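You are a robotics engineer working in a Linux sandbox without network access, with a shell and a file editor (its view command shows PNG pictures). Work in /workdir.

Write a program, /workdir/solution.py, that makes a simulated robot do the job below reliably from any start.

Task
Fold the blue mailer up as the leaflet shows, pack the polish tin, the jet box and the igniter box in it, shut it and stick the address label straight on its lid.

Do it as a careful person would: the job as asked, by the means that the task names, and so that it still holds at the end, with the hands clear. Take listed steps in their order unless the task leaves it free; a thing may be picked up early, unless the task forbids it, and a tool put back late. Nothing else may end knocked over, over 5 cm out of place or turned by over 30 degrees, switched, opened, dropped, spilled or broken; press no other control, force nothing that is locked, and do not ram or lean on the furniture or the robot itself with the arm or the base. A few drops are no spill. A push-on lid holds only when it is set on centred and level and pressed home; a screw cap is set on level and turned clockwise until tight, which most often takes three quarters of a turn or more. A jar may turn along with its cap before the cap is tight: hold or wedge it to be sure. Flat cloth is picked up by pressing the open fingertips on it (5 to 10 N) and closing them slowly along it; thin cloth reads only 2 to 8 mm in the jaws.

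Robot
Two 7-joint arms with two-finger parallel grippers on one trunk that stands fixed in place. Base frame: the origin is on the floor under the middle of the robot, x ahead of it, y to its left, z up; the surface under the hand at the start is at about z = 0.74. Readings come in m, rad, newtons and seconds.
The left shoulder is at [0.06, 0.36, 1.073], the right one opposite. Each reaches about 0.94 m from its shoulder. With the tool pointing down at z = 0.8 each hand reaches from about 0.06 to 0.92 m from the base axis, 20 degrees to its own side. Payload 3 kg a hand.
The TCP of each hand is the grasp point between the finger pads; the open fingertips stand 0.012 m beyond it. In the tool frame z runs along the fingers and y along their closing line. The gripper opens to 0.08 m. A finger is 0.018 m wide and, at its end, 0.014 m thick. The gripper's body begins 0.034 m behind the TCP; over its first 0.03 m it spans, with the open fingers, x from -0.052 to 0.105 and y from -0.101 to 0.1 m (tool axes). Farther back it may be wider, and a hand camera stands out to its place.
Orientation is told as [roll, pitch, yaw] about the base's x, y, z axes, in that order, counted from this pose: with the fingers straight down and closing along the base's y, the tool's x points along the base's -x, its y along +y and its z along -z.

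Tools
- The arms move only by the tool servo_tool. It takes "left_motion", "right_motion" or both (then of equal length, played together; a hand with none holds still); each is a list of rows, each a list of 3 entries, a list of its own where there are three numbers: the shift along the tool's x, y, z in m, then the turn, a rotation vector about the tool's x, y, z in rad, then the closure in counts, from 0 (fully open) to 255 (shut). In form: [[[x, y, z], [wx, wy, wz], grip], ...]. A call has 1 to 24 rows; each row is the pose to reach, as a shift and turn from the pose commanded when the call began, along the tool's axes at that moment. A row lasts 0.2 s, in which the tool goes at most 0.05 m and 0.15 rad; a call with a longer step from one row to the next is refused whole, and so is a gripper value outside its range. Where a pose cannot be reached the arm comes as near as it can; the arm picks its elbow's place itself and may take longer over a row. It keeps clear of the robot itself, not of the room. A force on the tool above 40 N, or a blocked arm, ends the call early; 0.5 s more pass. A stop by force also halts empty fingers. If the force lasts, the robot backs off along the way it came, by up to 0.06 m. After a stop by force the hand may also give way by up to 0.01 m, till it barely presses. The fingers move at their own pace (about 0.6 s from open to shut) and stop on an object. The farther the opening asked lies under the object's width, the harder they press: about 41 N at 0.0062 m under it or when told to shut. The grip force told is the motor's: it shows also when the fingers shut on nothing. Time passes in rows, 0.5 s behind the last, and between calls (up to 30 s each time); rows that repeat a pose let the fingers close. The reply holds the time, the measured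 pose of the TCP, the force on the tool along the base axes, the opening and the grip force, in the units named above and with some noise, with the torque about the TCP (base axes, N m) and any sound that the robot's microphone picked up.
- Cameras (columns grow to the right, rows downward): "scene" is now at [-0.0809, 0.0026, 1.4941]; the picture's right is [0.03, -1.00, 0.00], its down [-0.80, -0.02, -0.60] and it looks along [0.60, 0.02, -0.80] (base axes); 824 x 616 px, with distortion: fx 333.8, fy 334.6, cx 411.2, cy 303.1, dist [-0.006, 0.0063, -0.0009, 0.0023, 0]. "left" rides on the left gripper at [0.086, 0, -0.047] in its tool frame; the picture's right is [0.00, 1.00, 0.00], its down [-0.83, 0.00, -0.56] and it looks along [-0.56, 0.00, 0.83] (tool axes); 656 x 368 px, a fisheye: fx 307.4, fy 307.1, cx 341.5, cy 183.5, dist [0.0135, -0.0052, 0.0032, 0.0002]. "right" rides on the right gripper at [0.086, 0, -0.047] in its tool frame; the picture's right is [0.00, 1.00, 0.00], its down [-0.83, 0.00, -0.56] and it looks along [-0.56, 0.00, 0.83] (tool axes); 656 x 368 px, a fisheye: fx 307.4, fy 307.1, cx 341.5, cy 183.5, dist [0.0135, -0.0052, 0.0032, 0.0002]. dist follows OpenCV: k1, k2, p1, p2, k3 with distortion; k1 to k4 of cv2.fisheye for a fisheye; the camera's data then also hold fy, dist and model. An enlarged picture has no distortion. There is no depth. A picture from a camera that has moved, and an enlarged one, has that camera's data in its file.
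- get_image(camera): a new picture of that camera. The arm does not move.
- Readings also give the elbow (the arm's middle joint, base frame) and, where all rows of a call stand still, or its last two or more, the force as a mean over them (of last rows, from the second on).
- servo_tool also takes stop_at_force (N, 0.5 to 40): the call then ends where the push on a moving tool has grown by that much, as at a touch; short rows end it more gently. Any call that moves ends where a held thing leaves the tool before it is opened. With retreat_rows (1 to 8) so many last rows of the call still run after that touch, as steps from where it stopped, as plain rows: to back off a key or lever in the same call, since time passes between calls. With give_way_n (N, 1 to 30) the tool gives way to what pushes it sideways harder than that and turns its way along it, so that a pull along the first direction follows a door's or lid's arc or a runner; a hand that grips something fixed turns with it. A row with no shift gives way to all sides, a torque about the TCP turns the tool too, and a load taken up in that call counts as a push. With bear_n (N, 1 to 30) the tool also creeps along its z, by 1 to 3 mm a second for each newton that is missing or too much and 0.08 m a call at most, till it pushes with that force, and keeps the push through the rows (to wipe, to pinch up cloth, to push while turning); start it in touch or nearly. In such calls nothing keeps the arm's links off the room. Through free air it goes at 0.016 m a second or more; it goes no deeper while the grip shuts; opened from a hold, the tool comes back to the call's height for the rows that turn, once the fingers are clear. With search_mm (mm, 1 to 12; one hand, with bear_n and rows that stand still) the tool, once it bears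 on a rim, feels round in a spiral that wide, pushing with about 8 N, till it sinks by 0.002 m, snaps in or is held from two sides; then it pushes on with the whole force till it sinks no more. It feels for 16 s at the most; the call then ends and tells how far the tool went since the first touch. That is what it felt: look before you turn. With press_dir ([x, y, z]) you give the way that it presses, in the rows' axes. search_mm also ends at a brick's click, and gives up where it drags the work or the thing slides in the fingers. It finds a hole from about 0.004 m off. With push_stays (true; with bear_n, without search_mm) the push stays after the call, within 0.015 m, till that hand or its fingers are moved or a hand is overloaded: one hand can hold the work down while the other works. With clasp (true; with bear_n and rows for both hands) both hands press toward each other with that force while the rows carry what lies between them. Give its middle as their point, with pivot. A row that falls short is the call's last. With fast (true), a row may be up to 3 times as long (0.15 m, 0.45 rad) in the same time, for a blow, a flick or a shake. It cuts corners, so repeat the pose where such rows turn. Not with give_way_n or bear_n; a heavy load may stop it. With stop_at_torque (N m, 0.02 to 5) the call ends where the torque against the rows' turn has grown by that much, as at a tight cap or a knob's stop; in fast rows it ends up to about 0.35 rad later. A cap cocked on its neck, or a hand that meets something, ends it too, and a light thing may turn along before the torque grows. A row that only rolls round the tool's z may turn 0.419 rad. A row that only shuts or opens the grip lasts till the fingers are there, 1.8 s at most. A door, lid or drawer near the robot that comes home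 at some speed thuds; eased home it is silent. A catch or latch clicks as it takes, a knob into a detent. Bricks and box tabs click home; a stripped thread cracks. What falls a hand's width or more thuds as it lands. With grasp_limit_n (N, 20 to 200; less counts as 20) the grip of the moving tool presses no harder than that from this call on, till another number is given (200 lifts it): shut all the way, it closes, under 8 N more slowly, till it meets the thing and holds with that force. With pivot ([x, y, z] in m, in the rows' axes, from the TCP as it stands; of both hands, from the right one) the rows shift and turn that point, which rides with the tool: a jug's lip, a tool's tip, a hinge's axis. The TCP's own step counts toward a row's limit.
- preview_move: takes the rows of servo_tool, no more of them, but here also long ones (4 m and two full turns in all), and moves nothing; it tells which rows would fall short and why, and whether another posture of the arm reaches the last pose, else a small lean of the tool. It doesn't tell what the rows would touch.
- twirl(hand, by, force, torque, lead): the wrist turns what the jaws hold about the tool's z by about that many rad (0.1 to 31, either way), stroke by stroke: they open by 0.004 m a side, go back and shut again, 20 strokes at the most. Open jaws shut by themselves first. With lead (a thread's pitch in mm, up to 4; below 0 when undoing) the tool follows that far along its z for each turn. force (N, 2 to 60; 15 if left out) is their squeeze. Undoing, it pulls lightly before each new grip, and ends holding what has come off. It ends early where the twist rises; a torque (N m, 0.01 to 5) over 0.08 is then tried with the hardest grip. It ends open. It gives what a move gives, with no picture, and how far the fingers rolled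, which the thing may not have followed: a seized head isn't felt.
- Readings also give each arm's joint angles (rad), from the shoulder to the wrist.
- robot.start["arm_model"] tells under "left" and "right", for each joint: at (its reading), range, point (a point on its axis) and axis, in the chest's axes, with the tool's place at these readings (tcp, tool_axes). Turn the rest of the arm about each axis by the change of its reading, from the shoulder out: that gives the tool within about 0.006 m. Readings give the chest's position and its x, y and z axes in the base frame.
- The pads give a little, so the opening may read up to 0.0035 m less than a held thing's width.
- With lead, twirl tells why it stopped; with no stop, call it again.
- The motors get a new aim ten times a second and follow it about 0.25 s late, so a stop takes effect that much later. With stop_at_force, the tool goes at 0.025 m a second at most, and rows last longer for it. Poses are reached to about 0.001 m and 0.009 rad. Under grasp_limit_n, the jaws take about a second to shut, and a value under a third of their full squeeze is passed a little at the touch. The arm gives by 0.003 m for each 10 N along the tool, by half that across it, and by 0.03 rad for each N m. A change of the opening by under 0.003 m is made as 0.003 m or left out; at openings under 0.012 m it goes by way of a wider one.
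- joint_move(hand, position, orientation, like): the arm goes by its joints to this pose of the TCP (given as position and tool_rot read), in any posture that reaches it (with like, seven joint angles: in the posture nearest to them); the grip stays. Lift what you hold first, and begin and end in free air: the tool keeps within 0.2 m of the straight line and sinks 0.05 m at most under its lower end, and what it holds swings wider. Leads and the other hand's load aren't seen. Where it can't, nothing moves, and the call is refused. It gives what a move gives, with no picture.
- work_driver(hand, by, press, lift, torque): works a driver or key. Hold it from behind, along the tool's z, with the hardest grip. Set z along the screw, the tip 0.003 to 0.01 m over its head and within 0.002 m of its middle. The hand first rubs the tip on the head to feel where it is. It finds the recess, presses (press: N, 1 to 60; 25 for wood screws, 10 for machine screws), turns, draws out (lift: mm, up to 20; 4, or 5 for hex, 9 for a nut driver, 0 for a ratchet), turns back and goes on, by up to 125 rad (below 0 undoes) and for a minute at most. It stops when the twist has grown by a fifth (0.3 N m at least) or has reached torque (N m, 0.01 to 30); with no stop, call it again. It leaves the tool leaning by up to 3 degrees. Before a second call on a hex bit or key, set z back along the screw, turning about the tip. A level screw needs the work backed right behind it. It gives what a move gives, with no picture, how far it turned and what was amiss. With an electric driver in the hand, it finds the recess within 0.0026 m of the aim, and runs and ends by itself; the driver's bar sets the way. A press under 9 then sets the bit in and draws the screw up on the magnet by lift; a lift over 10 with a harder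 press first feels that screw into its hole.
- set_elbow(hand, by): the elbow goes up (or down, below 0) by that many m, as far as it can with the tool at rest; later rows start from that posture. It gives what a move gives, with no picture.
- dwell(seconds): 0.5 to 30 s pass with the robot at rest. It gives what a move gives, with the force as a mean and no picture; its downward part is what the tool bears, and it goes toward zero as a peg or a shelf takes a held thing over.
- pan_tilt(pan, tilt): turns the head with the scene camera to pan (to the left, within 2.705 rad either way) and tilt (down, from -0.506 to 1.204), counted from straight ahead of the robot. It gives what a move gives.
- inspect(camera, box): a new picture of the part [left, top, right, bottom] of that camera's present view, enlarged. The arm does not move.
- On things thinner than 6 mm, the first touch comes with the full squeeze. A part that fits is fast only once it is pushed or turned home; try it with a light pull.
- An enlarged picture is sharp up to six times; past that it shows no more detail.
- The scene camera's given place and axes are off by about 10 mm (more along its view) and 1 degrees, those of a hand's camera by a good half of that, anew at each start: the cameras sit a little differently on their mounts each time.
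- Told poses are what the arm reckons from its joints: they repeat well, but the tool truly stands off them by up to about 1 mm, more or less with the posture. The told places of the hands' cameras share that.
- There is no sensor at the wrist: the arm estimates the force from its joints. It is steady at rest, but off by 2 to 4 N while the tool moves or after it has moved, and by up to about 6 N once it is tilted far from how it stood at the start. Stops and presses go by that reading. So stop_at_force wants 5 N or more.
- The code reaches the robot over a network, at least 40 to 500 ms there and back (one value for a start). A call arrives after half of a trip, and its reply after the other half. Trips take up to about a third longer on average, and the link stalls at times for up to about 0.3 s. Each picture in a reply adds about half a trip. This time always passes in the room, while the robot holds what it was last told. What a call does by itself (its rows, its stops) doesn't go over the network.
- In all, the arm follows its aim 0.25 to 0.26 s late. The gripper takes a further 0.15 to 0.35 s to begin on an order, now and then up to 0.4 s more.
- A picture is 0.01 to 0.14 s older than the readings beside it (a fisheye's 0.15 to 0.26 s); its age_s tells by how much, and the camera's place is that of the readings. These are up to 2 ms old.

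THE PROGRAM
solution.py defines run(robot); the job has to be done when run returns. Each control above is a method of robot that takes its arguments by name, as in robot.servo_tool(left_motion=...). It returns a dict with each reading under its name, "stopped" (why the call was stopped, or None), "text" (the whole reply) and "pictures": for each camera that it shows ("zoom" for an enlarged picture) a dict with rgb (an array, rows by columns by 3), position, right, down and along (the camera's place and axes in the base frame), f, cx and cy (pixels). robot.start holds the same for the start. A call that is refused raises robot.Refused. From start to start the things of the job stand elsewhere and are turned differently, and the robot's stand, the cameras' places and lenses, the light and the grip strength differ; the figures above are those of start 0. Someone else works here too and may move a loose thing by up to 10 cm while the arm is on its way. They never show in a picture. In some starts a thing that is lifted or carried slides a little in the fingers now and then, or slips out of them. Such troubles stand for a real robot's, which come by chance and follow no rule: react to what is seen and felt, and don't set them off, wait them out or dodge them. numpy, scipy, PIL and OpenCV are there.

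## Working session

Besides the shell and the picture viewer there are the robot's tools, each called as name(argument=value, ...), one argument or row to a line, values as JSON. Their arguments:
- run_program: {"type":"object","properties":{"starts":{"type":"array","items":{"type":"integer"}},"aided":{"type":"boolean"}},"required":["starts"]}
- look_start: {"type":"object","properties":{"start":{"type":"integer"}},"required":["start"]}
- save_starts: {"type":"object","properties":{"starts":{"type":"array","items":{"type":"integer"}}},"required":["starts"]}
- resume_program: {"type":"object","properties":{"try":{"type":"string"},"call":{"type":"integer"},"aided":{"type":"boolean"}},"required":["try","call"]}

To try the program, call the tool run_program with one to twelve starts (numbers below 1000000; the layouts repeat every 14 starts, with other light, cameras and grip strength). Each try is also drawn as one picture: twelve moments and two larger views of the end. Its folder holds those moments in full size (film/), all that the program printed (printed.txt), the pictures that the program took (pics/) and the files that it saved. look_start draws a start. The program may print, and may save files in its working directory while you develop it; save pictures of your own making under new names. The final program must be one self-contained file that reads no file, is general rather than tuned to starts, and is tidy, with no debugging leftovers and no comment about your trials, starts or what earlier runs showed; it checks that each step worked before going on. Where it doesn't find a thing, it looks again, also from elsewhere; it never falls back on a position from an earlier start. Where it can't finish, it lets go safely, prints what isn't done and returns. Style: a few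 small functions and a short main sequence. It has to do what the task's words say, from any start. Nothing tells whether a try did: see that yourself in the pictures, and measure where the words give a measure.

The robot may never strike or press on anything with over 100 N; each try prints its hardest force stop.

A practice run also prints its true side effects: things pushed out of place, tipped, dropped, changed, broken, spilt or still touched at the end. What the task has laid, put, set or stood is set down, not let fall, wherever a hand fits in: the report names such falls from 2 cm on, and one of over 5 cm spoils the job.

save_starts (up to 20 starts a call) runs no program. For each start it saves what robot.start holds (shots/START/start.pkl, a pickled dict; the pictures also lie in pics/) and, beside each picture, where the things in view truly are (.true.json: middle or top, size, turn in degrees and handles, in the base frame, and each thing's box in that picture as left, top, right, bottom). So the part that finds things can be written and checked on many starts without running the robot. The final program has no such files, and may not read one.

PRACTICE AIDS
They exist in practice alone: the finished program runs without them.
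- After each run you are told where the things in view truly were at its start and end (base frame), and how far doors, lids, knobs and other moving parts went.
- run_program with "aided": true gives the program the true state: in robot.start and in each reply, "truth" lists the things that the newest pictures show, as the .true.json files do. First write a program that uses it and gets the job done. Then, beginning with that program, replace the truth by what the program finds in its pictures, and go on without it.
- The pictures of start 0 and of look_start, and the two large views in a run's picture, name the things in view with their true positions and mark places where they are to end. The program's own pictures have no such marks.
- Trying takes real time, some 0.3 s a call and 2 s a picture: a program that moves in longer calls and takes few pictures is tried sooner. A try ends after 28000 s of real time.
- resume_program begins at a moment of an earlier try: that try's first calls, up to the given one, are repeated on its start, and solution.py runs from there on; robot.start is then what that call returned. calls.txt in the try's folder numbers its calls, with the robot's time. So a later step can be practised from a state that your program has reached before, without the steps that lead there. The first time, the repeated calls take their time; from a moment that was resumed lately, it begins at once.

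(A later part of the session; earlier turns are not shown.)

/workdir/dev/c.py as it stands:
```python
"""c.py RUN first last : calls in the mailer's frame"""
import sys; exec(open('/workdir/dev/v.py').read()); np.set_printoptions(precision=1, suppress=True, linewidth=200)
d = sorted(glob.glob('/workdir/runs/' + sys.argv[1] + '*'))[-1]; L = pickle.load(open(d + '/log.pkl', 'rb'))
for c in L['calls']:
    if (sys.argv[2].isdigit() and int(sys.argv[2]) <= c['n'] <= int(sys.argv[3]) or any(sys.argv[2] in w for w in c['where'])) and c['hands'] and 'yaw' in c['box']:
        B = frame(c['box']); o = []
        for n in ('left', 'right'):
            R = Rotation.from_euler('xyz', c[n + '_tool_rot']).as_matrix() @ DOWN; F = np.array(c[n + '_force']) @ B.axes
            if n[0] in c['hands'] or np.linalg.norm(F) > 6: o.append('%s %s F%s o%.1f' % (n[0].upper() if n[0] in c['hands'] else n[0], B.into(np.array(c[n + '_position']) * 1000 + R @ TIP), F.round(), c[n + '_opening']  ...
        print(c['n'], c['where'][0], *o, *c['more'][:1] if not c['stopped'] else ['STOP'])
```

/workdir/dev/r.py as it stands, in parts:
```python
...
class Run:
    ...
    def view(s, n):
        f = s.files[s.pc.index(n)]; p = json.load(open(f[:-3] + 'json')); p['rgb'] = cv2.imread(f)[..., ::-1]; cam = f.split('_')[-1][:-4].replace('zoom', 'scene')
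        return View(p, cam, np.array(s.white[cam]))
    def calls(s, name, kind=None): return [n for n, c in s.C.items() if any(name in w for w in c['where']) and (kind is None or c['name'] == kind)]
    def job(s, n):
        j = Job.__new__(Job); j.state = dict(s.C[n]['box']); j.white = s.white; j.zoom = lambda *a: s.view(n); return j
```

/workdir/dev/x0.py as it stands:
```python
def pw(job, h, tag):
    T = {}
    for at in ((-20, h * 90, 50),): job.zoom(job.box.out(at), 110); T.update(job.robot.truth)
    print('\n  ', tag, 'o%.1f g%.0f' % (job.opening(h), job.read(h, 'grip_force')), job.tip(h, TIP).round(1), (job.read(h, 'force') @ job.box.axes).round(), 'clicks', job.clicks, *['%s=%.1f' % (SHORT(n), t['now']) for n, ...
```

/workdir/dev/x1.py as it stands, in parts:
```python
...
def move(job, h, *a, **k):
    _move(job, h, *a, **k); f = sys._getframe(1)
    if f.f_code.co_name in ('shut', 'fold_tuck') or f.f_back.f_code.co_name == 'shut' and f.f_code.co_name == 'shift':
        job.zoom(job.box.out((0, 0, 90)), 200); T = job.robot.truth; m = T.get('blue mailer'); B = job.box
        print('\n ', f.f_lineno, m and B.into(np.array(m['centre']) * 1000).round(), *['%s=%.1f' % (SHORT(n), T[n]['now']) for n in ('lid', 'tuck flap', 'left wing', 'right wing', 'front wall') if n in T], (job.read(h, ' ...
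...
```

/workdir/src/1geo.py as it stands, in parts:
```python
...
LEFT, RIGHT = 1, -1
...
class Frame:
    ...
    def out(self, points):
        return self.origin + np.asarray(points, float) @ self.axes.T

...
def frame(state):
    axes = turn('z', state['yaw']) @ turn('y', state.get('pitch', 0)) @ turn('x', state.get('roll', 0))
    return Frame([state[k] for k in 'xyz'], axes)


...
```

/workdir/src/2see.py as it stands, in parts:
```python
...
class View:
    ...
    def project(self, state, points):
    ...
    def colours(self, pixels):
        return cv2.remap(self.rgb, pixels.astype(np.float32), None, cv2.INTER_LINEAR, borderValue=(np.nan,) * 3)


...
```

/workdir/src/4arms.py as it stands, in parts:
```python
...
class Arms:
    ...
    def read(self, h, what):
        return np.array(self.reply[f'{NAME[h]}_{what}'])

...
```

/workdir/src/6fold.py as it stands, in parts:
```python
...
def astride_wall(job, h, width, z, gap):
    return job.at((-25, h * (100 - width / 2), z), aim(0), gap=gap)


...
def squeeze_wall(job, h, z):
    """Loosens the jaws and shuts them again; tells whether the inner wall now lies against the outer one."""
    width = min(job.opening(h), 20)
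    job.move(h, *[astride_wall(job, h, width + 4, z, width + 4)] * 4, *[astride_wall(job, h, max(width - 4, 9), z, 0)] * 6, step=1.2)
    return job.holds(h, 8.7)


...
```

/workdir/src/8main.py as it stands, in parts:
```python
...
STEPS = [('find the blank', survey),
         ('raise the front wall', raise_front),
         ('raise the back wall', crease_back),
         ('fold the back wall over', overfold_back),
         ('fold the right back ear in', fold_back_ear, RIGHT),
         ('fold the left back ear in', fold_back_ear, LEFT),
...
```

```bash
cd /workdir; cat > dev/x2.py <<'E'
exec(open('/workdir/dev/x0.py').read()) if False else None
E
cat dev/x0.py > dev/x2.py; cat >> dev/x2.py <<'E'
def fold_side(job, h):
    at = lambda *pose: astride_wall(job, h, *pose)
    job.clicks = 0
    pw(job, h, 'rolled')
    squeeze_wall(job, h, 24); pw(job, h, 's24')
    squeeze_wall(job, h, 19.5); pw(job, h, 's19.5')
    for z in (17, 15, 13):
        job.move(h, *[at(9, z, 0)] * 3, step=.7); pw(job, h, 'clamped %d' % z)
        if job.clicks: return
    for g in (10.5, 13, 16):
        job.move(h, *[at(9, 13, g)] * 4, step=.7); pw(job, h, 'gap %d' % g)
        if job.clicks: return
    for w in (6, 3, 12):
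        job.move(h, *[at(w, 13, 13)] * 2, step=.7); pw(job, h, 'w %d' % w)
        if job.clicks: return
E
./build resume=099_start23:9 call=194 upto=9 extra=dev/x2.py
```

```text
resume 099_start23 call 194
```

resume_program(
  try="099_start23",
  call=194,
  aided=true,
)

```text
start 23: the program ran to its end; ended at 496 s after 29 calls; force stops 1, the hardest at 40 N; side effects: kit box flap is still touched; kit box left inner is still touched; picture: runs/100_start23/film.png
truly, at the start (base frame, m): blue mailer middle [0.528, 0.004, 0.741], turned -93.0 degrees; polish tin middle [0.679, 0.363, 0.757], turned -76.0 degrees; blue mailer inside top [0.532, 0.004, 0.743], turned -93.0 degrees; jet box middle [0.482, 0.276, 0.755], turned -127.0 degrees; igniter box middle [0.601, 0.343, 0.757], turned -80.0 degrees; address label middle [0.58, -0.412, 0.815], turned -75.0 degrees; blue mailer right outer wall middle [0.521, -0.126, 0.741], turned to 0.0 degrees (shut 90.0, open 0.0); blue mailer right wall top middle [0.519, -0.161, 0.741], turned to 0.0 degrees (shut 90.0, open 0.0); blue mailer right back ear middle [0.613, -0.123, 0.741], turned to 0.0 degrees (shut 90.0, open 0.0); blue mailer left inner wall middle [0.538, 0.203, 0.741], turned to 0.0 degrees (shut 90.0, open 0.0); blue mailer right inner wall middle [0.518, -0.195, 0.741], turned to 0.0 degrees (shut 90.0, open 0.0); blue mailer left wall top middle [0.536, 0.168, 0.741], turned to 0.0 degrees (shut 90.0, open 0.0); blue mailer right front ear middle [0.43, -0.114, 0.741], turned to -0.0 degrees (shut 90.0, open 0.0); blue mailer back wall middle [0.621, -0.001, 0.741], turned to -0.0 degrees (shut 90.0, open 0.0); spares board middle [0.609, 0.345, 0.744], turned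 -76.0 degrees; blue mailer left outer wall middle [0.534, 0.134, 0.741], turned to 0.0 degrees (shut 90.0, open 0.0)
truly, at the end (base frame, m): blue mailer middle [0.404, -0.08, 0.742], turned -88.0 degrees; polish tin middle [0.679, 0.363, 0.757], turned -76.0 degrees; blue mailer inside top [0.408, -0.079, 0.743], turned -88.0 degrees; jet box middle [0.482, 0.276, 0.755], turned -127.0 degrees; igniter box middle [0.601, 0.343, 0.757], turned -80.0 degrees; address label middle [0.58, -0.412, 0.815], turned -75.0 degrees; blue mailer tuck flap middle [0.563, -0.074, 0.924], turned to 29.4 degrees (shut 90.0, open 0.0); blue mailer left back ear middle [0.458, 0.018, 0.782], turned to 87.6 degrees (shut 90.0, open 0.0); blue mailer left wall top middle [0.4, 0.068, 0.785], turned to 43.6 degrees (shut 90.0, open 0.0); blue mailer left outer wall middle [0.401, 0.043, 0.762], turned to 39.4 degrees (shut 90.0, open 0.0); blue mailer left inner wall middle [0.4, 0.058, 0.817], turned to 26.3 degrees (shut 90.0, open 0.0); blue mailer left lid wing middle [0.53, 0.035, 0.846], turned to 0.5 degrees (shut 90.0, open 0.0); blue mailer lid middle [0.533, -0.075, 0.845], turned to 5.0 degrees (shut 90.0, open 0.0); blue mailer left front ear middle [0.365, 0.015, 0.774], turned to 88.1 degrees (shut 90.0, open 0.0); blue mailer back wall middle [0.484, -0.077, 0.768], turned to 54.5 degrees (shut 90.0, open 0.0); blue mailer right lid wing middle [0.536, -0.186, 0.846], turned to 0.1 degrees (shut 90.0, open 0.0)
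truly, parts that move: blue mailer right outer wall turns from 90 (shut) to 0 (open) degrees: 0 at the start, 0 to 0.2 on the way, 0.2 at the end; blue mailer right wall top turns from 90 (shut) to 0 (open) degrees: 0 at the start, -1 to 0 on the way, -0.9 at the end; blue mailer right back ear turns from 90 (shut) to 0 (open) degrees: 0 at the start, 0 to 171.6 on the way, 89.8 at the end; blue mailer left inner wall turns from 90 (shut) to 0 (open) degrees: 0 at the start, 0 to 58.7 on the way, 26.3 at the end; blue mailer right inner wall turns from 90 (shut) to 0 (open) degrees: 0 at the start, 0 to 1.5 on the way, 0.8 at the end; blue mailer left wall top turns from 90 (shut) to 0 (open) degrees: 0 at the start, -0.5 to 93.3 on the way, 43.6 at the end; blue mailer right front ear turns from 90 (shut) to 0 (open) degrees: -0 at the start, -34 to 170 on the way, 90.6 at the end; blue mailer back wall turns from 90 (shut) to 0 (open) degrees: -0 at the start, -0 to 85 on the way, 54.5 at the end
 #9@194Trouble: the tabs of the left wall did not click home
  at (501 -2 1) ERR 97.0 77.8 z0.0 y-0.7 TF=0/29 LWT=0/44 LW=0/39 LIW=0/26 lid=0/5 BW=89/54
Not done: fold the left side wall, fold the right side wall, set the mailer clear of the items, pack the polish tin, pack the jet box, pack the igniter box, set the mailer clear of the label feeder, fold the left wing in, shut the lid, stick the label on
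```

```bash
cd /workdir; cat >> dev/x2.py <<'E'
STEPS[9:11] = [('l', fold_side, LEFT), ('r', fold_side, RIGHT)]
E
./build resume=099_start23:9 call=194 upto=9 extra=dev/x2.py
```

```text
resume 099_start23 call 194
```

resume_program(
  try="099_start23",
  call=194,
  aided=true,
)

```text
start 23: the program ran to its end; ended at 439 s after 23 calls; force stops 0; side effects: kit box flap is still touched; kit box left side is still touched; kit box left inner is still touched; kit box left roll is still touched; picture: runs/101_start23/film.png
truly, at the start (base frame, m): blue mailer middle [0.528, 0.004, 0.741], turned -93.0 degrees; polish tin middle [0.679, 0.363, 0.757], turned -76.0 degrees; blue mailer inside top [0.532, 0.004, 0.743], turned -93.0 degrees; jet box middle [0.482, 0.276, 0.755], turned -127.0 degrees; igniter box middle [0.601, 0.343, 0.757], turned -80.0 degrees; address label middle [0.58, -0.412, 0.815], turned -75.0 degrees; blue mailer right outer wall middle [0.521, -0.126, 0.741], turned to 0.0 degrees (shut 90.0, open 0.0); blue mailer right wall top middle [0.519, -0.161, 0.741], turned to 0.0 degrees (shut 90.0, open 0.0); blue mailer right back ear middle [0.613, -0.123, 0.741], turned to 0.0 degrees (shut 90.0, open 0.0); blue mailer left inner wall middle [0.538, 0.203, 0.741], turned to 0.0 degrees (shut 90.0, open 0.0); blue mailer right inner wall middle [0.518, -0.195, 0.741], turned to 0.0 degrees (shut 90.0, open 0.0); blue mailer left wall top middle [0.536, 0.168, 0.741], turned to 0.0 degrees (shut 90.0, open 0.0); blue mailer right front ear middle [0.43, -0.114, 0.741], turned to -0.0 degrees (shut 90.0, open 0.0); blue mailer back wall middle [0.621, -0.001, 0.741], turned to -0.0 degrees (shut 90.0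, open 0.0); spares board middle [0.609, 0.345, 0.744], turned -76.0 degrees; blue mailer left outer wall middle [0.534, 0.134, 0.741], turned to 0.0 degrees (shut 90.0, open 0.0)
truly, at the end (base frame, m): blue mailer middle [0.503, -0.002, 0.741], turned -89.0 degrees; polish tin middle [0.679, 0.363, 0.757], turned -76.0 degrees; blue mailer inside top [0.507, -0.002, 0.743], turned -89.0 degrees; jet box middle [0.482, 0.276, 0.755], turned -127.0 degrees; igniter box middle [0.601, 0.343, 0.757], turned -80.0 degrees; address label middle [0.58, -0.412, 0.815], turned -75.0 degrees; blue mailer left front ear middle [0.464, 0.092, 0.774], turned to 89.6 degrees (shut 90.0, open 0.0); blue mailer left inner wall middle [0.501, 0.086, 0.776], turned to 101.9 degrees (shut 90.0, open 0.0); blue mailer left outer wall middle [0.501, 0.096, 0.773], turned to 90.0 degrees (shut 90.0, open 0.0); blue mailer left wall top middle [0.501, 0.093, 0.806], turned to 71.4 degrees (shut 90.0, open 0.0); blue mailer tuck flap middle [0.563, -0.001, 0.952], turned to -2.5 degrees (shut 90.0, open 0.0); blue mailer front wall middle [0.439, -0.003, 0.773], turned to 85.3 degrees (shut 90.0, open 0.0); blue mailer lid middle [0.566, -0.001, 0.864], turned to 6.9 degrees (shut 90.0, open 0.0); blue mailer right lid wing middle [0.568, -0.111, 0.865], turned to 0.1 degrees (shut 90.0, open 0.0); blue mailer back wall middle [0.566, -0.001, 0.773], turned to 85.7 degrees (shut 90.0, open 0.0); blue mailer left lid wing middle [0.564, 0.11, 0.865], turned to 0.5 degrees (shut 90.0, open 0.0)
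truly, parts that move: blue mailer right outer wall turns from 90 (shut) to 0 (open) degrees: 0 at the start, 0 to 0 on the way, 0 at the end; blue mailer right wall top turns from 90 (shut) to 0 (open) degrees: 0 at the start, 0 to 0 on the way, 0 at the end; blue mailer right back ear turns from 90 (shut) to 0 (open) degrees: 0 at the start, 0 to 0 on the way, 0 at the end; blue mailer left inner wall turns from 90 (shut) to 0 (open) degrees: 0 at the start, 0 to 111.2 on the way, 101.9 at the end; blue mailer right inner wall turns from 90 (shut) to 0 (open) degrees: 0 at the start, 0 to 0 on the way, 0 at the end; blue mailer left wall top turns from 90 (shut) to 0 (open) degrees: 0 at the start, 0 to 93.3 on the way, 71.4 at the end; blue mailer right front ear turns from 90 (shut) to 0 (open) degrees: -0 at the start, -0 to -0 on the way, -0 at the end; blue mailer back wall turns from 90 (shut) to 0 (open) degrees: -0 at the start, -0 to 85.7 on the way, 85.7 at the end
 #9@194
   rolled o30.0 g1 [-25.5  86.2  27.4] [ 1. -1.  3.] clicks 0 LIW=58.7 LW=88.9 LWT=93.3
   s24 o9.0 g44 [-24.2  93.   27.4] [-1.  5.  6.] clicks 0 LIW=110.3 LW=90.3 LWT=69.8
   s19.5 o9.0 g44 [-24.2  94.1  22.7] [-1. -2.  7.] clicks 0 LIW=111.2 LW=90.0 LWT=68.8
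   clamped 17 o9.0 g44 [-24.2  94.1  22.7] [-3. -1. 15.] clicks 0 LIW=111.2 LW=90.0 LWT=68.8
   clamped 15 o9.0 g44 [-24.1  94.1  22.6] [-4. -0. 19.] clicks 0 LIW=111.2 LW=90.0 LWT=68.9
   clamped 13 o9.0 g44 [-24.1  94.1  22.6] [-5.  1. 24.] clicks 0 LIW=111.0 LW=90.0 LWT=69.1
   gap 10 o10.9 g4 [-24.   94.6  22.4] [ 0. -0. -0.] clicks 0 LIW=108.4 LW=89.8 LWT=69.5
   gap 13 o14.0 g1 [-24.2  94.4  22.4] [-0. -3. -1.] clicks 0 LIW=105.6 LW=89.6 LWT=70.0
   gap 16 o17.2 g0 [-24.1  94.2  22.4] [ 0. -3. -1.] clicks 0 LIW=103.6 LW=89.5 LWT=69.6
   w 6 o14.4 g6 [-24.1  92.8  21.8] [-5. -2. 20.] clicks 0 LIW=101.2 LW=89.8 LWT=71.9
   w 3 o14.4 g6 [-24.1  93.2  21.7] [-6. -7. 19.] clicks 0 LIW=100.5 LW=89.4 LWT=72.7
   w 12 o14.4 g6 [-23.9  92.9  21.8] [-5.  4. 21.] clicks 0 LIW=101.8 LW=90.0 LWT=71.4The mailer is folded, packed, shut and labelled.
```

```bash
cd /workdir; python3 dev/c.py 101_start23 195 220; python3 - <<'E'
exec(open('/workdir/dev/r.py').read())
R=Run('101_start23')
for n,c in R.C.items():
    if c['stopped']: print(n,c['stopped'],len(c['rows']['left_motion']))
E
cat dev/x0.py > dev/x2.py; cat >> dev/x2.py <<'E'
def fold_side(job, h):
    at = lambda *pose: astride_wall(job, h, *pose)
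    job.clicks = 0
    squeeze_wall(job, h, 24)
    squeeze_wall(job, h, 19.5); pw(job, h, 's19.5')
    job.move(h, at(9, 16, 0), *[at(9, 13.5, 13)] * 3, step=.7); pw(job, h, 'loosened')
    for z in (16, 18, 20, 21, 22, 23):
        job.move(h, *[at(9, z, 13)] * 2, step=.7); pw(job, h, 'z %d' % z)
        if job.clicks: return
STEPS[9:11] = [('l', fold_side, LEFT), ('r', fold_side, RIGHT)]
E
./build resume=099_start23:9 call=194 upto=9 extra=dev/x2.py
```

```text
196 squeeze_wall:802 L [-24.2  93.   27.4] F[-1.  5.  6.] o9.0 r [ 62.5 -49.6 207.4] F[ 0. -3.  9.] o2.7
198 squeeze_wall:802 L [-24.2  94.1  22.7] F[-1. -2.  7.] o9.0 r [ 62.4 -49.2 207.4] F[ 1. -2. 10.] o2.7
200 fold_side:1225 L [-24.2  94.1  22.7] F[-3. -1. 15.] o9.0 r [ 62.3 -49.2 207.4] F[ 1. -2. 10.] o2.7
202 fold_side:1225 L [-24.1  94.1  22.6] F[-4. -0. 19.] o9.0 r [ 62.3 -49.2 207.3] F[ 1. -2. 10.] o2.7
204 fold_side:1225 L [-24.1  94.1  22.6] F[-5.  1. 24.] o9.0 r [ 62.2 -49.2 207.3] F[ 1. -2. 10.] o2.7
206 fold_side:1228 L [-24.   94.6  22.4] F[ 0. -0. -0.] o10.9 r [ 62.2 -48.3 207.8] F[ 1. -0. 11.] o2.7
208 fold_side:1228 L [-24.2  94.4  22.4] F[-0. -3. -1.] o14.0 r [ 62.2 -48.3 207.7] F[ 1.  0. 11.] o2.7
210 fold_side:1228 L [-24.1  94.2  22.4] F[ 0. -3. -1.] o17.2 r [ 62.2 -48.3 207.7] F[ 1.  0. 11.] o2.7
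212 fold_side:1231 L [-24.1  92.8  21.8] F[-5. -2. 20.] o14.4 r [ 61.8 -48.3 207.7] F[ 1.  0. 10.] o2.7
214 fold_side:1231 L [-24.1  93.2  21.7] F[-6. -7. 19.] o14.4 r [ 61.8 -48.3 207.7] F[ 1.  0. 10.] o2.7
216 fold_side:1231 L [-23.9  92.9  21.8] F[-5.  4. 21.] o14.4 r [ 61.8 -48.3 207.7] F[ 1. -0. 10.] o2.7
resume 099_start23 call 194
```

resume_program(
  try="099_start23",
  call=194,
  aided=true,
)

```text
start 23: the program ran to its end; ended at 433 s after 17 calls; force stops 0; side effects: kit box flap is still touched; kit box left inner is still touched; picture: runs/102_start23/film.png
truly, at the start (base frame, m): blue mailer middle [0.528, 0.004, 0.741], turned -93.0 degrees; polish tin middle [0.679, 0.363, 0.757], turned -76.0 degrees; blue mailer inside top [0.532, 0.004, 0.743], turned -93.0 degrees; jet box middle [0.482, 0.276, 0.755], turned -127.0 degrees; igniter box middle [0.601, 0.343, 0.757], turned -80.0 degrees; address label middle [0.58, -0.412, 0.815], turned -75.0 degrees; blue mailer right outer wall middle [0.521, -0.126, 0.741], turned to 0.0 degrees (shut 90.0, open 0.0); blue mailer right wall top middle [0.519, -0.161, 0.741], turned to 0.0 degrees (shut 90.0, open 0.0); blue mailer right back ear middle [0.613, -0.123, 0.741], turned to 0.0 degrees (shut 90.0, open 0.0); blue mailer left inner wall middle [0.538, 0.203, 0.741], turned to 0.0 degrees (shut 90.0, open 0.0); blue mailer right inner wall middle [0.518, -0.195, 0.741], turned to 0.0 degrees (shut 90.0, open 0.0); blue mailer left wall top middle [0.536, 0.168, 0.741], turned to 0.0 degrees (shut 90.0, open 0.0); blue mailer right front ear middle [0.43, -0.114, 0.741], turned to -0.0 degrees (shut 90.0, open 0.0); blue mailer back wall middle [0.621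, -0.001, 0.741], turned to -0.0 degrees (shut 90.0, open 0.0); spares board middle [0.609, 0.345, 0.744], turned -76.0 degrees; blue mailer left outer wall middle [0.534, 0.134, 0.741], turned to 0.0 degrees (shut 90.0, open 0.0)
truly, at the end (base frame, m): blue mailer middle [0.502, -0.002, 0.742], turned -89.0 degrees; polish tin middle [0.679, 0.363, 0.757], turned -76.0 degrees; blue mailer inside top [0.506, -0.002, 0.743], turned -89.0 degrees; jet box middle [0.482, 0.276, 0.755], turned -127.0 degrees; igniter box middle [0.601, 0.343, 0.757], turned -80.0 degrees; address label middle [0.58, -0.412, 0.815], turned -75.0 degrees; blue mailer left front ear middle [0.464, 0.092, 0.774], turned to 89.5 degrees (shut 90.0, open 0.0); blue mailer left outer wall middle [0.501, 0.096, 0.773], turned to 89.7 degrees (shut 90.0, open 0.0); blue mailer left inner wall middle [0.501, 0.088, 0.776], turned to 107.1 degrees (shut 90.0, open 0.0); blue mailer left wall top middle [0.501, 0.093, 0.806], turned to 69.6 degrees (shut 90.0, open 0.0); blue mailer tuck flap middle [0.564, -0.001, 0.952], turned to -2.4 degrees (shut 90.0, open 0.0); blue mailer front wall middle [0.439, -0.003, 0.773], turned to 85.4 degrees (shut 90.0, open 0.0); blue mailer lid middle [0.566, -0.001, 0.864], turned to 7.0 degrees (shut 90.0, open 0.0); blue mailer right lid wing middle [0.569, -0.111, 0.865], turned to 0.1 degrees (shut 90.0, open 0.0); blue mailer left lid wing middle [0.564, 0.109, 0.865], turned to 0.5 degrees (shut 90.0, open 0.0); blue mailer back wall middle [0.566, -0.001, 0.773], turned to 85.6 degrees (shut 90.0, open 0.0)
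truly, parts that move: blue mailer right outer wall turns from 90 (shut) to 0 (open) degrees: 0 at the start, 0 to 0 on the way, 0 at the end; blue mailer right wall top turns from 90 (shut) to 0 (open) degrees: 0 at the start, 0 to 0 on the way, 0 at the end; blue mailer right back ear turns from 90 (shut) to 0 (open) degrees: 0 at the start, 0 to 0 on the way, 0 at the end; blue mailer left inner wall turns from 90 (shut) to 0 (open) degrees: 0 at the start, 0 to 111.6 on the way, 107.1 at the end; blue mailer right inner wall turns from 90 (shut) to 0 (open) degrees: 0 at the start, 0 to 0 on the way, 0 at the end; blue mailer left wall top turns from 90 (shut) to 0 (open) degrees: 0 at the start, 0 to 93.3 on the way, 69.6 at the end; blue mailer right front ear turns from 90 (shut) to 0 (open) degrees: -0 at the start, -0 to -0 on the way, -0 at the end; blue mailer back wall turns from 90 (shut) to 0 (open) degrees: -0 at the start, -0 to 85.6 on the way, 85.6 at the end
 #9@194
   s19.5 o9.0 g44 [-24.3  94.1  22.5] [-0. -3.  7.] clicks 0 LIW=111.6 LW=90.0 LWT=68.5
   loosened o13.3 g1 [-23.7  93.1  21.7] [-6. -0. 22.] clicks 0 LIW=107.1 LW=90.0 LWT=69.4
   z 16 o13.3 g1 [-23.7  93.3  21.7] [-3. -1. 14.] clicks 0 LIW=107.1 LW=89.9 LWT=69.4
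   z 18 o13.3 g1 [-23.7  93.4  21.7] [-2. -1.  9.] clicks 0 LIW=107.1 LW=89.9 LWT=69.4
   z 20 o13.3 g2 [-23.8  93.5  21.9] [-0. -2.  4.] clicks 0 LIW=107.1 LW=89.8 LWT=69.4
   z 21 o13.3 g2 [-24.1  93.6  22. ] [ 1. -3.  2.] clicks 0 LIW=107.0 LW=89.7 LWT=69.6
   z 22 o13.3 g1 [-24.9  94.2  22.3] [ 1. -4. -0.] clicks 0 LIW=107.0 LW=89.7 LWT=69.6
   z 23 o13.3 g1 [-24.9  94.6  22.9] [ 1. -4. -2.] clicks 0 LIW=107.0 LW=89.7 LWT=69.6The mailer is folded, packed, shut and labelled.
```

```bash
cd /workdir; python3 - <<'E'
exec(open('/workdir/dev/r.py').read())
R=Run('101_start23')
for n,c in R.C.items():
    if 203<n<214: print(n,c['name'],round(c['t'],1),np.round(c['left_force'],1),np.round(np.array(c['left_position'])*1000,1),c['left_opening'], c['rows'] and np.round(c['rows']['left_motion'][-1][0],4), c['rows'] and len(c['rows']['left_motion']), c['more'])
print(R.C[206]['tail'])
print(R.C[206].keys())
E
```

```text
204 servo_tool 425.9 [-5.3  0.9 23.9] [474.7  91.4 774.6] 0.009 [0. 0. 0.] 5 []Traceback (most recent call last):
  File "<stdin>", line 4, in <module>
KeyError: 't'
```

```bash
cd /workdir; python3 - <<'E'
exec(open('/workdir/dev/r.py').read())
R=Run('101_start23')
for n,c in R.C.items():
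    if 201<n<214 and c['name']=='servo_tool': print(n,c['name'],round(c['t'],1),np.round(c['left_force'],1),np.round(np.array(c['left_position'])*1000,1),c['left_opening'], np.round(c['rows']['left_motion'][-1][0],4), len(c['rows']['left_motion']), c['more'], c['goal'][1][0])
print(R.C[206]['tail'])
E
```

```text
202 servo_tool 423.9 [-3.7 -0.2 18.9] [474.7  91.3 774.6] 0.009 [0. 0. 0.] 5 [] [473.84  92.67 769.05]
204 servo_tool 425.9 [-5.3  0.9 23.9] [474.7  91.4 774.6] 0.009 [0. 0. 0.] 5 [] [473.84  92.67 767.05]
206 servo_tool 429.1 [ 0.5 -0.1 -0.3] [474.8  91.9 774.4] 0.0109 [0. 0. 0.] 4 [] [473.84  92.67 765.05]
208 servo_tool 430.9 [-0.1 -2.8 -1. ] [474.6  91.6 774.4] 0.014 [0. 0. 0.] 4 [] [473.84  92.67 765.05]
210 servo_tool 432.7 [ 0.4 -2.7 -0.9] [474.7  91.5 774.4] 0.0172 [0. 0. 0.] 4 [] [473.84  92.67 765.05]
212 servo_tool 434.7 [-5.4 -2.6 20.3] [474.7  90.2 773.8] 0.0144 [0. 0. 0.] 4 [] [473.84  92.67 765.05]
t_opening: 0.0027
right_grip_force: 44.0
right_joint angles: [0.424, 0.208, 0.059, 2.166, 0.642, 0.67, -1.602]
right_elbow: [0.1911, -0.296, 1.3649]
left joints allow a turn about the tool's z of: [5.061, -2.269]
chest position: [-0.0001, 0.0002, 1.073]
chest axes: [[1.0, 0.0, 0.0001], [0.0, 1.0, -0.0001], [-0.0001, 0.0001, 1.0]]
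head pan, tilt: [-0.133, 0.881]
stops so far: 1, the hardest at 40 N
```

```bash
cd /workdir; cat dev/x0.py > dev/x2.py; cat >> dev/x2.py <<'E'
def fold_side(job, h):
    at = lambda *pose: astride_wall(job, h, *pose)
    job.clicks = 0
    squeeze_wall(job, h, 24)
    for z in (17, 17, 15, 15, 13, 13):
        job.move(h, *[at(9, 24, 13)] * 3, step=3)
        job.move(h, *[at(9, z, 13)] * 2, step=.8); pw(job, h, 'z %d' % z)
        if job.clicks: return
        job.move(h, *[at(9, z - .3, 0)] * 5, step=.8); pw(job, h, 'shut')
        if job.clicks: return
STEPS[9:11] = [('l', fold_side, LEFT), ('r', fold_side, RIGHT)]
E
./build resume=099_start23:9 call=194 upto=9 extra=dev/x2.py
```

```text
resume 099_start23 call 194
```

resume_program(
  try="099_start23",
  call=194,
  aided=true,
)

```text
start 23: the program ran to its end; ended at 444 s after 21 calls; force stops 1, the hardest at 40 N; side effects: kit box flap is still touched; kit box left side is still touched; kit box left inner is still touched; picture: runs/103_start23/film.png
truly, at the start (base frame, m): blue mailer middle [0.528, 0.004, 0.741], turned -93.0 degrees; polish tin middle [0.679, 0.363, 0.757], turned -76.0 degrees; blue mailer inside top [0.532, 0.004, 0.743], turned -93.0 degrees; jet box middle [0.482, 0.276, 0.755], turned -127.0 degrees; igniter box middle [0.601, 0.343, 0.757], turned -80.0 degrees; address label middle [0.58, -0.412, 0.815], turned -75.0 degrees; blue mailer right outer wall middle [0.521, -0.126, 0.741], turned to 0.0 degrees (shut 90.0, open 0.0); blue mailer right wall top middle [0.519, -0.161, 0.741], turned to 0.0 degrees (shut 90.0, open 0.0); blue mailer right back ear middle [0.613, -0.123, 0.741], turned to 0.0 degrees (shut 90.0, open 0.0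); blue mailer left inner wall middle [0.538, 0.203, 0.741], turned to 0.0 degrees (shut 90.0, open 0.0); blue mailer right inner wall middle [0.518, -0.195, 0.741], turned to 0.0 degrees (shut 90.0, open 0.0); blue mailer left wall top middle [0.536, 0.168, 0.741], turned to 0.0 degrees (shut 90.0, open 0.0); blue mailer right front ear middle [0.43, -0.114, 0.741], turned to -0.0 degrees (shut 90.0, open 0.0); blue mailer back wall middle [0.621, -0.001, 0.741], turned to -0.0 degrees (shut 90.0, open 0.0); spares board middle [0.609, 0.345, 0.744], turned -76.0 degrees; blue mailer left outer wall middle [0.534, 0.134, 0.741], turned to 0.0 degrees (shut 90.0, open 0.0)
truly, at the end (base frame, m): blue mailer middle [0.504, -0.002, 0.742], turned -89.0 degrees; polish tin middle [0.679, 0.363, 0.757], turned -76.0 degrees; blue mailer inside top [0.508, -0.002, 0.743], turned -89.0 degrees; jet box middle [0.482, 0.276, 0.755], turned -127.0 degrees; igniter box middle [0.601, 0.343, 0.757], turned -80.0 degrees; address label middle [0.58, -0.412, 0.815], turned -75.0 degrees; blue mailer left front ear middle [0.466, 0.092, 0.774], turned to 89.6 degrees (shut 90.0, open 0.0); blue mailer left outer wall middle [0.502, 0.096, 0.773], turned to 89.9 degrees (shut 90.0, open 0.0); blue mailer left inner wall middle [0.502, 0.089, 0.776], turned to 109.7 degrees (shut 90.0, open 0.0); blue mailer left wall top middle [0.502, 0.093, 0.806], turned to 70.4 degrees (shut 90.0, open 0.0); blue mailer tuck flap middle [0.564, -0.001, 0.952], turned to -2.7 degrees (shut 90.0, open 0.0); blue mailer front wall middle [0.44, -0.004, 0.773], turned to 85.3 degrees (shut 90.0, open 0.0); blue mailer lid middle [0.567, -0.001, 0.864], turned to 7.0 degrees (shut 90.0, open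 0.0); blue mailer right lid wing middle [0.569, -0.112, 0.865], turned to 0.1 degrees (shut 90.0, open 0.0); blue mailer left lid wing middle [0.565, 0.109, 0.865], turned to 0.5 degrees (shut 90.0, open 0.0); blue mailer back wall middle [0.568, -0.001, 0.773], turned to 85.8 degrees (shut 90.0, open 0.0)
truly, parts that move: blue mailer right outer wall turns from 90 (shut) to 0 (open) degrees: 0 at the start, 0 to 0 on the way, 0 at the end; blue mailer right wall top turns from 90 (shut) to 0 (open) degrees: 0 at the start, 0 to 0 on the way, 0 at the end; blue mailer right back ear turns from 90 (shut) to 0 (open) degrees: 0 at the start, 0 to 0 on the way, 0 at the end; blue mailer left inner wall turns from 90 (shut) to 0 (open) degrees: 0 at the start, 0 to 111.9 on the way, 109.7 at the end; blue mailer right inner wall turns from 90 (shut) to 0 (open) degrees: 0 at the start, 0 to 0 on the way, 0 at the end; blue mailer left wall top turns from 90 (shut) to 0 (open) degrees: 0 at the start, 0 to 93.3 on the way, 70.4 at the end; blue mailer right front ear turns from 90 (shut) to 0 (open) degrees: -0 at the start, -0 to -0 on the way, -0 at the end; blue mailer back wall turns from 90 (shut) to 0 (open) degrees: -0 at the start, -0 to 85.8 on the way, 85.8 at the end
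 #9@194
   z 17 o12.9 g0 [-24.3  94.3  21.7] [-4. -0. 16.] clicks 0 LIW=109.1 LW=89.9 LWT=69.7
   shut o9.0 g44 [-24.1  93.9  21.8] [-1. -1. 11.] clicks 0 LIW=109.3 LW=89.9 LWT=70.8
   z 17 o12.9 g0 [-24.4  94.7  21.9] [-3.  0. 13.] clicks 0 LIW=109.1 LW=89.9 LWT=69.6
   shut o9.0 g44 [-24.2  94.4  22.1] [-3.  1. 14.] clicks 0 LIW=109.6 LW=90.0 LWT=70.5
   z 15 o12.9 g0 [-24.   94.2  21.9] [-4.  1. 18.] clicks 0 LIW=109.3 LW=90.2 LWT=69.3
   shut o9.0 g44 [-23.8  94.6  22.1] [-2.  3. 18.] clicks 0 LIW=111.9 LW=90.0 LWT=68.1
   z 15 o12.9 g0 [-24.   94.4  21.8] [-2.  0. 17.] clicks 0 LIW=106.6 LW=89.7 LWT=70.4  STOP 214 ['fold_side:1226'] row 1 (left hand): the force on th
Trouble: stopped in row 1 (left hand): the force on the tool passed its limit at 40 N (the readings are from after the stop); the commanded pose is now the measured one
  at (501 -2 1) ERR -3.0 -0.2 z0.0 y0.3 LW=0/90 LIW=0/110 LWT=0/70 lid=0/7
Not done: l, r, set the mailer clear of the items, pack the polish tin, pack the jet box, pack the igniter box, set the mailer clear of the label feeder, fold the left wing in, shut the lid, stick the label on
```

```bash
cd /workdir; python3 - <<'E'
exec(open('/workdir/dev/r.py').read())
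R=Run('099_start23')
ns=R.calls('view_from_above','get_image')[:6]
st=R.L['steps'][1]['state']; B=frame(st)
outs=[]
for n in (ns[0],ns[1],ns[3],ns[4]):
    v=R.view(n)
    u=np.arange(75,-75,-.25); w=np.arange(250,70,-.25)*(1 if n in ns[:3] else -1)
    P=B.out(np.stack([*np.meshgrid(u,w,indexing='ij'),np.full((len(u),len(w)),3.)],-1))
    im=np.nan_to_num(v.colours(v.project(st,P)))
    im=(im*200).clip(0,255).astype(np.uint8)[...,::-1].copy()
    for vv in (91.5,98.3): 
        c=int((250-vv)*4); im[:20,c]=(0,0,255); im[-20:,c]=(0,0,255)
    outs.append(im)
cv2.imwrite('a.png',np.vstack([np.hstack(outs[:2]),np.hstack(outs[2:])]))
E
```

```text
(no output)
```

View /workdir/a.png

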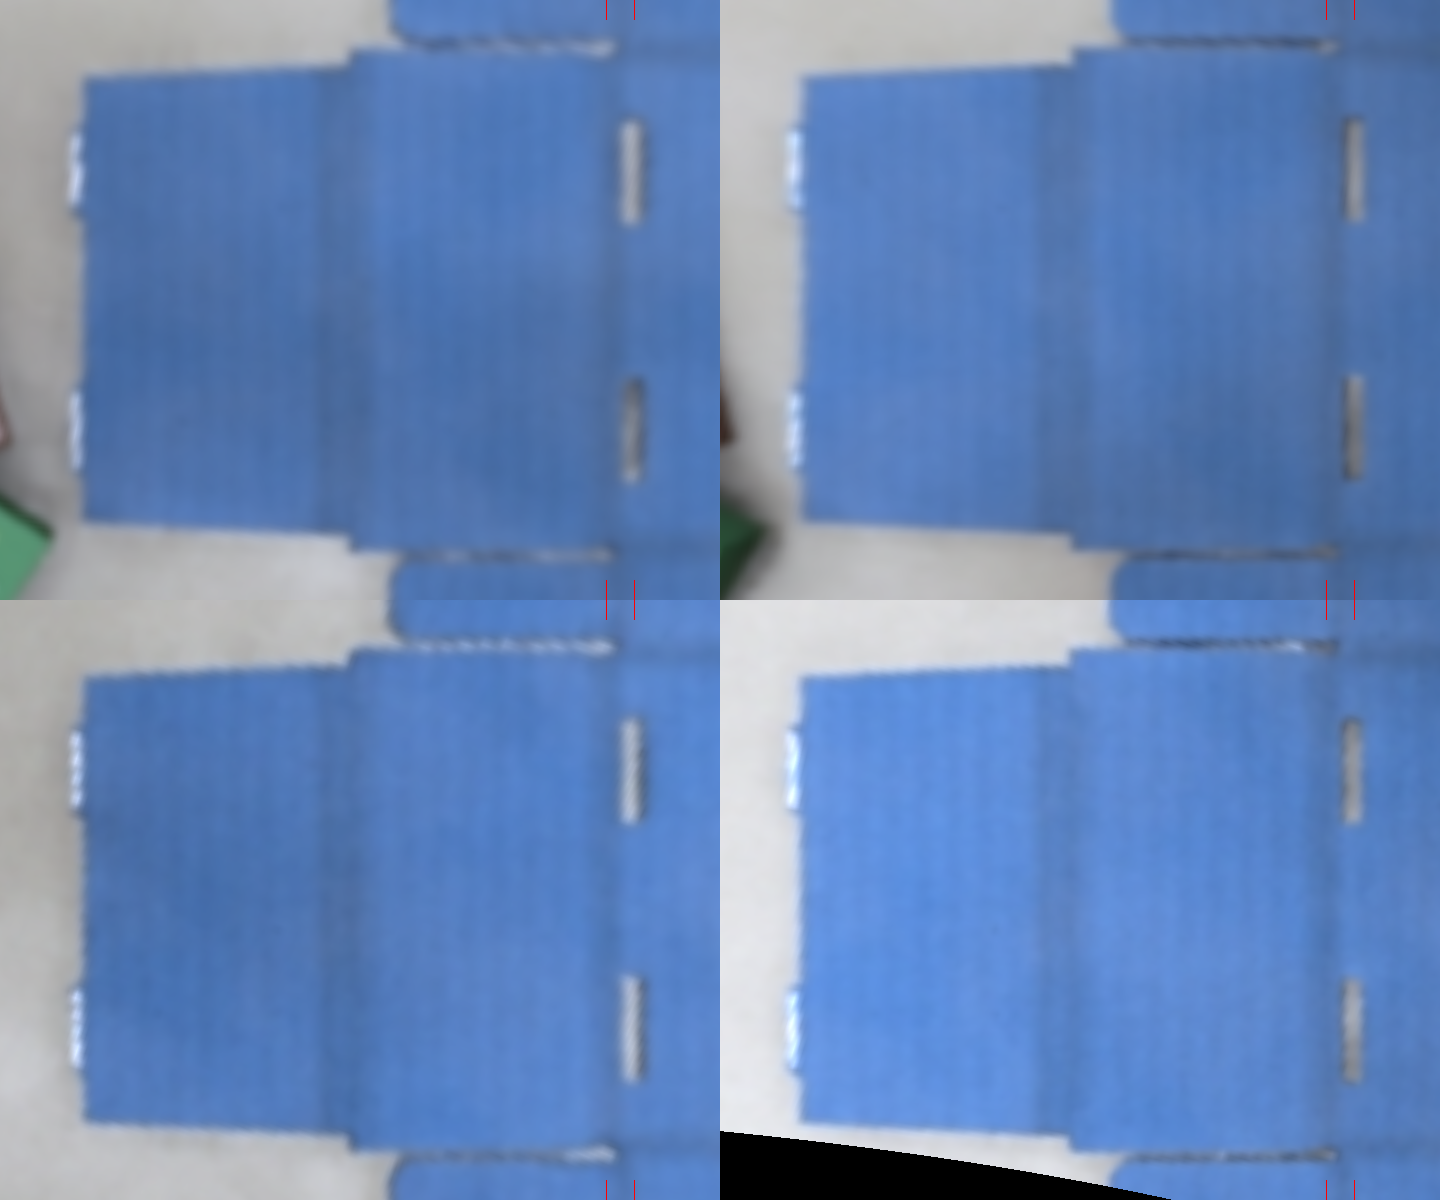

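```bash
cd /workdir; cat dev/x0.py > dev/x2.py; cat >> dev/x2.py <<'E'
def fold_side(job, h):
    at = lambda *pose: astride_wall(job, h, *pose)
    job.clicks = 0
    squeeze_wall(job, h, 24)
    job.move(h, *[at(9, 24, 13)] * 3, step=3); pw(job, h, 'loose')
    for w in (7, 5, 3, 1, -1):
        job.move(h, *[at(w, 24, 13)] * 2, step=.8); pw(job, h, 'w %d' % w)
    for z in (20, 17, 14, 11):
        job.move(h, *[at(3, z, 13)] * 2, step=.8); pw(job, h, 'z %d' % z)
        if job.clicks: return
STEPS[9:11] = [('l', fold_side, LEFT), ('r', fold_side, RIGHT)]
E
./build resume=099_start23:9 call=194 upto=9 extra=dev/x2.py
```

```text
resume 099_start23 call 194
```

resume_program(
  try="099_start23",
  call=194,
  aided=true,
)

```text
start 23: the program ran to its end; ended at 434 s after 21 calls; force stops 0; side effects: kit box flap is still touched; kit box left side is still touched; kit box left inner is still touched; kit box left roll is still touched; picture: runs/104_start23/film.png
truly, at the start (base frame, m): blue mailer middle [0.528, 0.004, 0.741], turned -93.0 degrees; polish tin middle [0.679, 0.363, 0.757], turned -76.0 degrees; blue mailer inside top [0.532, 0.004, 0.743], turned -93.0 degrees; jet box middle [0.482, 0.276, 0.755], turned -127.0 degrees; igniter box middle [0.601, 0.343, 0.757], turned -80.0 degrees; address label middle [0.58, -0.412, 0.815], turned -75.0 degrees; blue mailer right outer wall middle [0.521, -0.126, 0.741], turned to 0.0 degrees (shut 90.0, open 0.0); blue mailer right wall top middle [0.519, -0.161, 0.741], turned to 0.0 degrees (shut 90.0, open 0.0); blue mailer right back ear middle [0.613, -0.123, 0.741], turned to 0.0 degrees (shut 90.0, open 0.0); blue mailer left inner wall middle [0.538, 0.203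, 0.741], turned to 0.0 degrees (shut 90.0, open 0.0); blue mailer right inner wall middle [0.518, -0.195, 0.741], turned to 0.0 degrees (shut 90.0, open 0.0); blue mailer left wall top middle [0.536, 0.168, 0.741], turned to 0.0 degrees (shut 90.0, open 0.0); blue mailer right front ear middle [0.43, -0.114, 0.741], turned to -0.0 degrees (shut 90.0, open 0.0); blue mailer back wall middle [0.621, -0.001, 0.741], turned to -0.0 degrees (shut 90.0, open 0.0); spares board middle [0.609, 0.345, 0.744], turned -76.0 degrees; blue mailer left outer wall middle [0.534, 0.134, 0.741], turned to 0.0 degrees (shut 90.0, open 0.0)
truly, at the end (base frame, m): blue mailer middle [0.502, 0.0, 0.741], turned -89.0 degrees; polish tin middle [0.679, 0.363, 0.757], turned -76.0 degrees; blue mailer inside top [0.506, 0.001, 0.743], turned -89.0 degrees; jet box middle [0.482, 0.276, 0.755], turned -127.0 degrees; igniter box middle [0.601, 0.343, 0.757], turned -80.0 degrees; address label middle [0.58, -0.412, 0.815], turned -75.0 degrees; blue mailer left front ear middle [0.464, 0.095, 0.774], turned to 89.5 degrees (shut 90.0, open 0.0); blue mailer left inner wall middle [0.501, 0.09, 0.776], turned to 102.9 degrees (shut 90.0, open 0.0); blue mailer left outer wall middle [0.501, 0.099, 0.773], turned to 89.5 degrees (shut 90.0, open 0.0); blue mailer left wall top middle [0.501, 0.096, 0.806], turned to 71.4 degrees (shut 90.0, open 0.0); blue mailer tuck flap middle [0.563, 0.001, 0.952], turned to -2.0 degrees (shut 90.0, open 0.0); blue mailer front wall middle [0.438, 0.0, 0.773], turned to 85.4 degrees (shut 90.0, open 0.0); blue mailer lid middle [0.566, 0.001, 0.864], turned to 6.6 degrees (shut 90.0, open 0.0); blue mailer right lid wing middle [0.567, -0.109, 0.865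], turned to 0.1 degrees (shut 90.0, open 0.0); blue mailer left lid wing middle [0.564, 0.112, 0.865], turned to 0.5 degrees (shut 90.0, open 0.0); blue mailer back wall middle [0.566, 0.001, 0.773], turned to 85.6 degrees (shut 90.0, open 0.0)
truly, parts that move: blue mailer right outer wall turns from 90 (shut) to 0 (open) degrees: 0 at the start, 0 to 0 on the way, 0 at the end; blue mailer right wall top turns from 90 (shut) to 0 (open) degrees: 0 at the start, 0 to 0 on the way, 0 at the end; blue mailer right back ear turns from 90 (shut) to 0 (open) degrees: 0 at the start, 0 to 0 on the way, 0 at the end; blue mailer left inner wall turns from 90 (shut) to 0 (open) degrees: 0 at the start, 0 to 111.1 on the way, 102.9 at the end; blue mailer right inner wall turns from 90 (shut) to 0 (open) degrees: 0 at the start, 0 to 0 on the way, 0 at the end; blue mailer left wall top turns from 90 (shut) to 0 (open) degrees: 0 at the start, 0 to 93.3 on the way, 71.4 at the end; blue mailer right front ear turns from 90 (shut) to 0 (open) degrees: -0 at the start, -0 to -0 on the way, -0 at the end; blue mailer back wall turns from 90 (shut) to 0 (open) degrees: -0 at the start, -0 to 85.6 on the way, 85.6 at the end
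 #9@194
   loose o13.7 g3 [-24.1  94.1  24.3] [ 2. -5.  0.] clicks 0 LIW=102.4 LW=89.5 LWT=71.6
   w 7 o13.7 g3 [-24.3  94.6  24.3] [ 2. -6.  0.] clicks 0 LIW=102.4 LW=89.5 LWT=71.5
   w 5 o13.7 g3 [-24.5  94.7  24.3] [ 2. -7.  0.] clicks 0 LIW=102.5 LW=89.5 LWT=71.5
   w 3 o13.7 g3 [-24.6  95.6  24.4] [ 1. -8. -0.] clicks 0 LIW=102.6 LW=89.5 LWT=71.4
   w 1 o13.7 g4 [-24.5  95.8  24.3] [ 1. -9.  1.] clicks 0 LIW=102.8 LW=89.5 LWT=71.4
   w -1 o13.7 g4 [-24.   96.7  24.6] [ 2. -9.  0.] clicks 0 LIW=102.9 LW=89.5 LWT=71.3
   z 20 o13.7 g4 [-24.1  96.5  22.2] [-1. -3.  5.] clicks 0 LIW=103.1 LW=89.5 LWT=71.2
   z 17 o13.7 g4 [-24.   96.4  21.9] [-1. -2. 13.] clicks 0 LIW=103.1 LW=89.5 LWT=71.2
   z 14 o13.7 g4 [-23.7  96.4  21.7] [-3. -0. 20.] clicks 0 LIW=103.0 LW=89.5 LWT=71.3
   z 11 o13.7 g4 [-23.6  96.4  21.5] [-6.  2. 29.] clicks 0 LIW=102.9 LW=89.5 LWT=71.4The mailer is folded, packed, shut and labelled.
```

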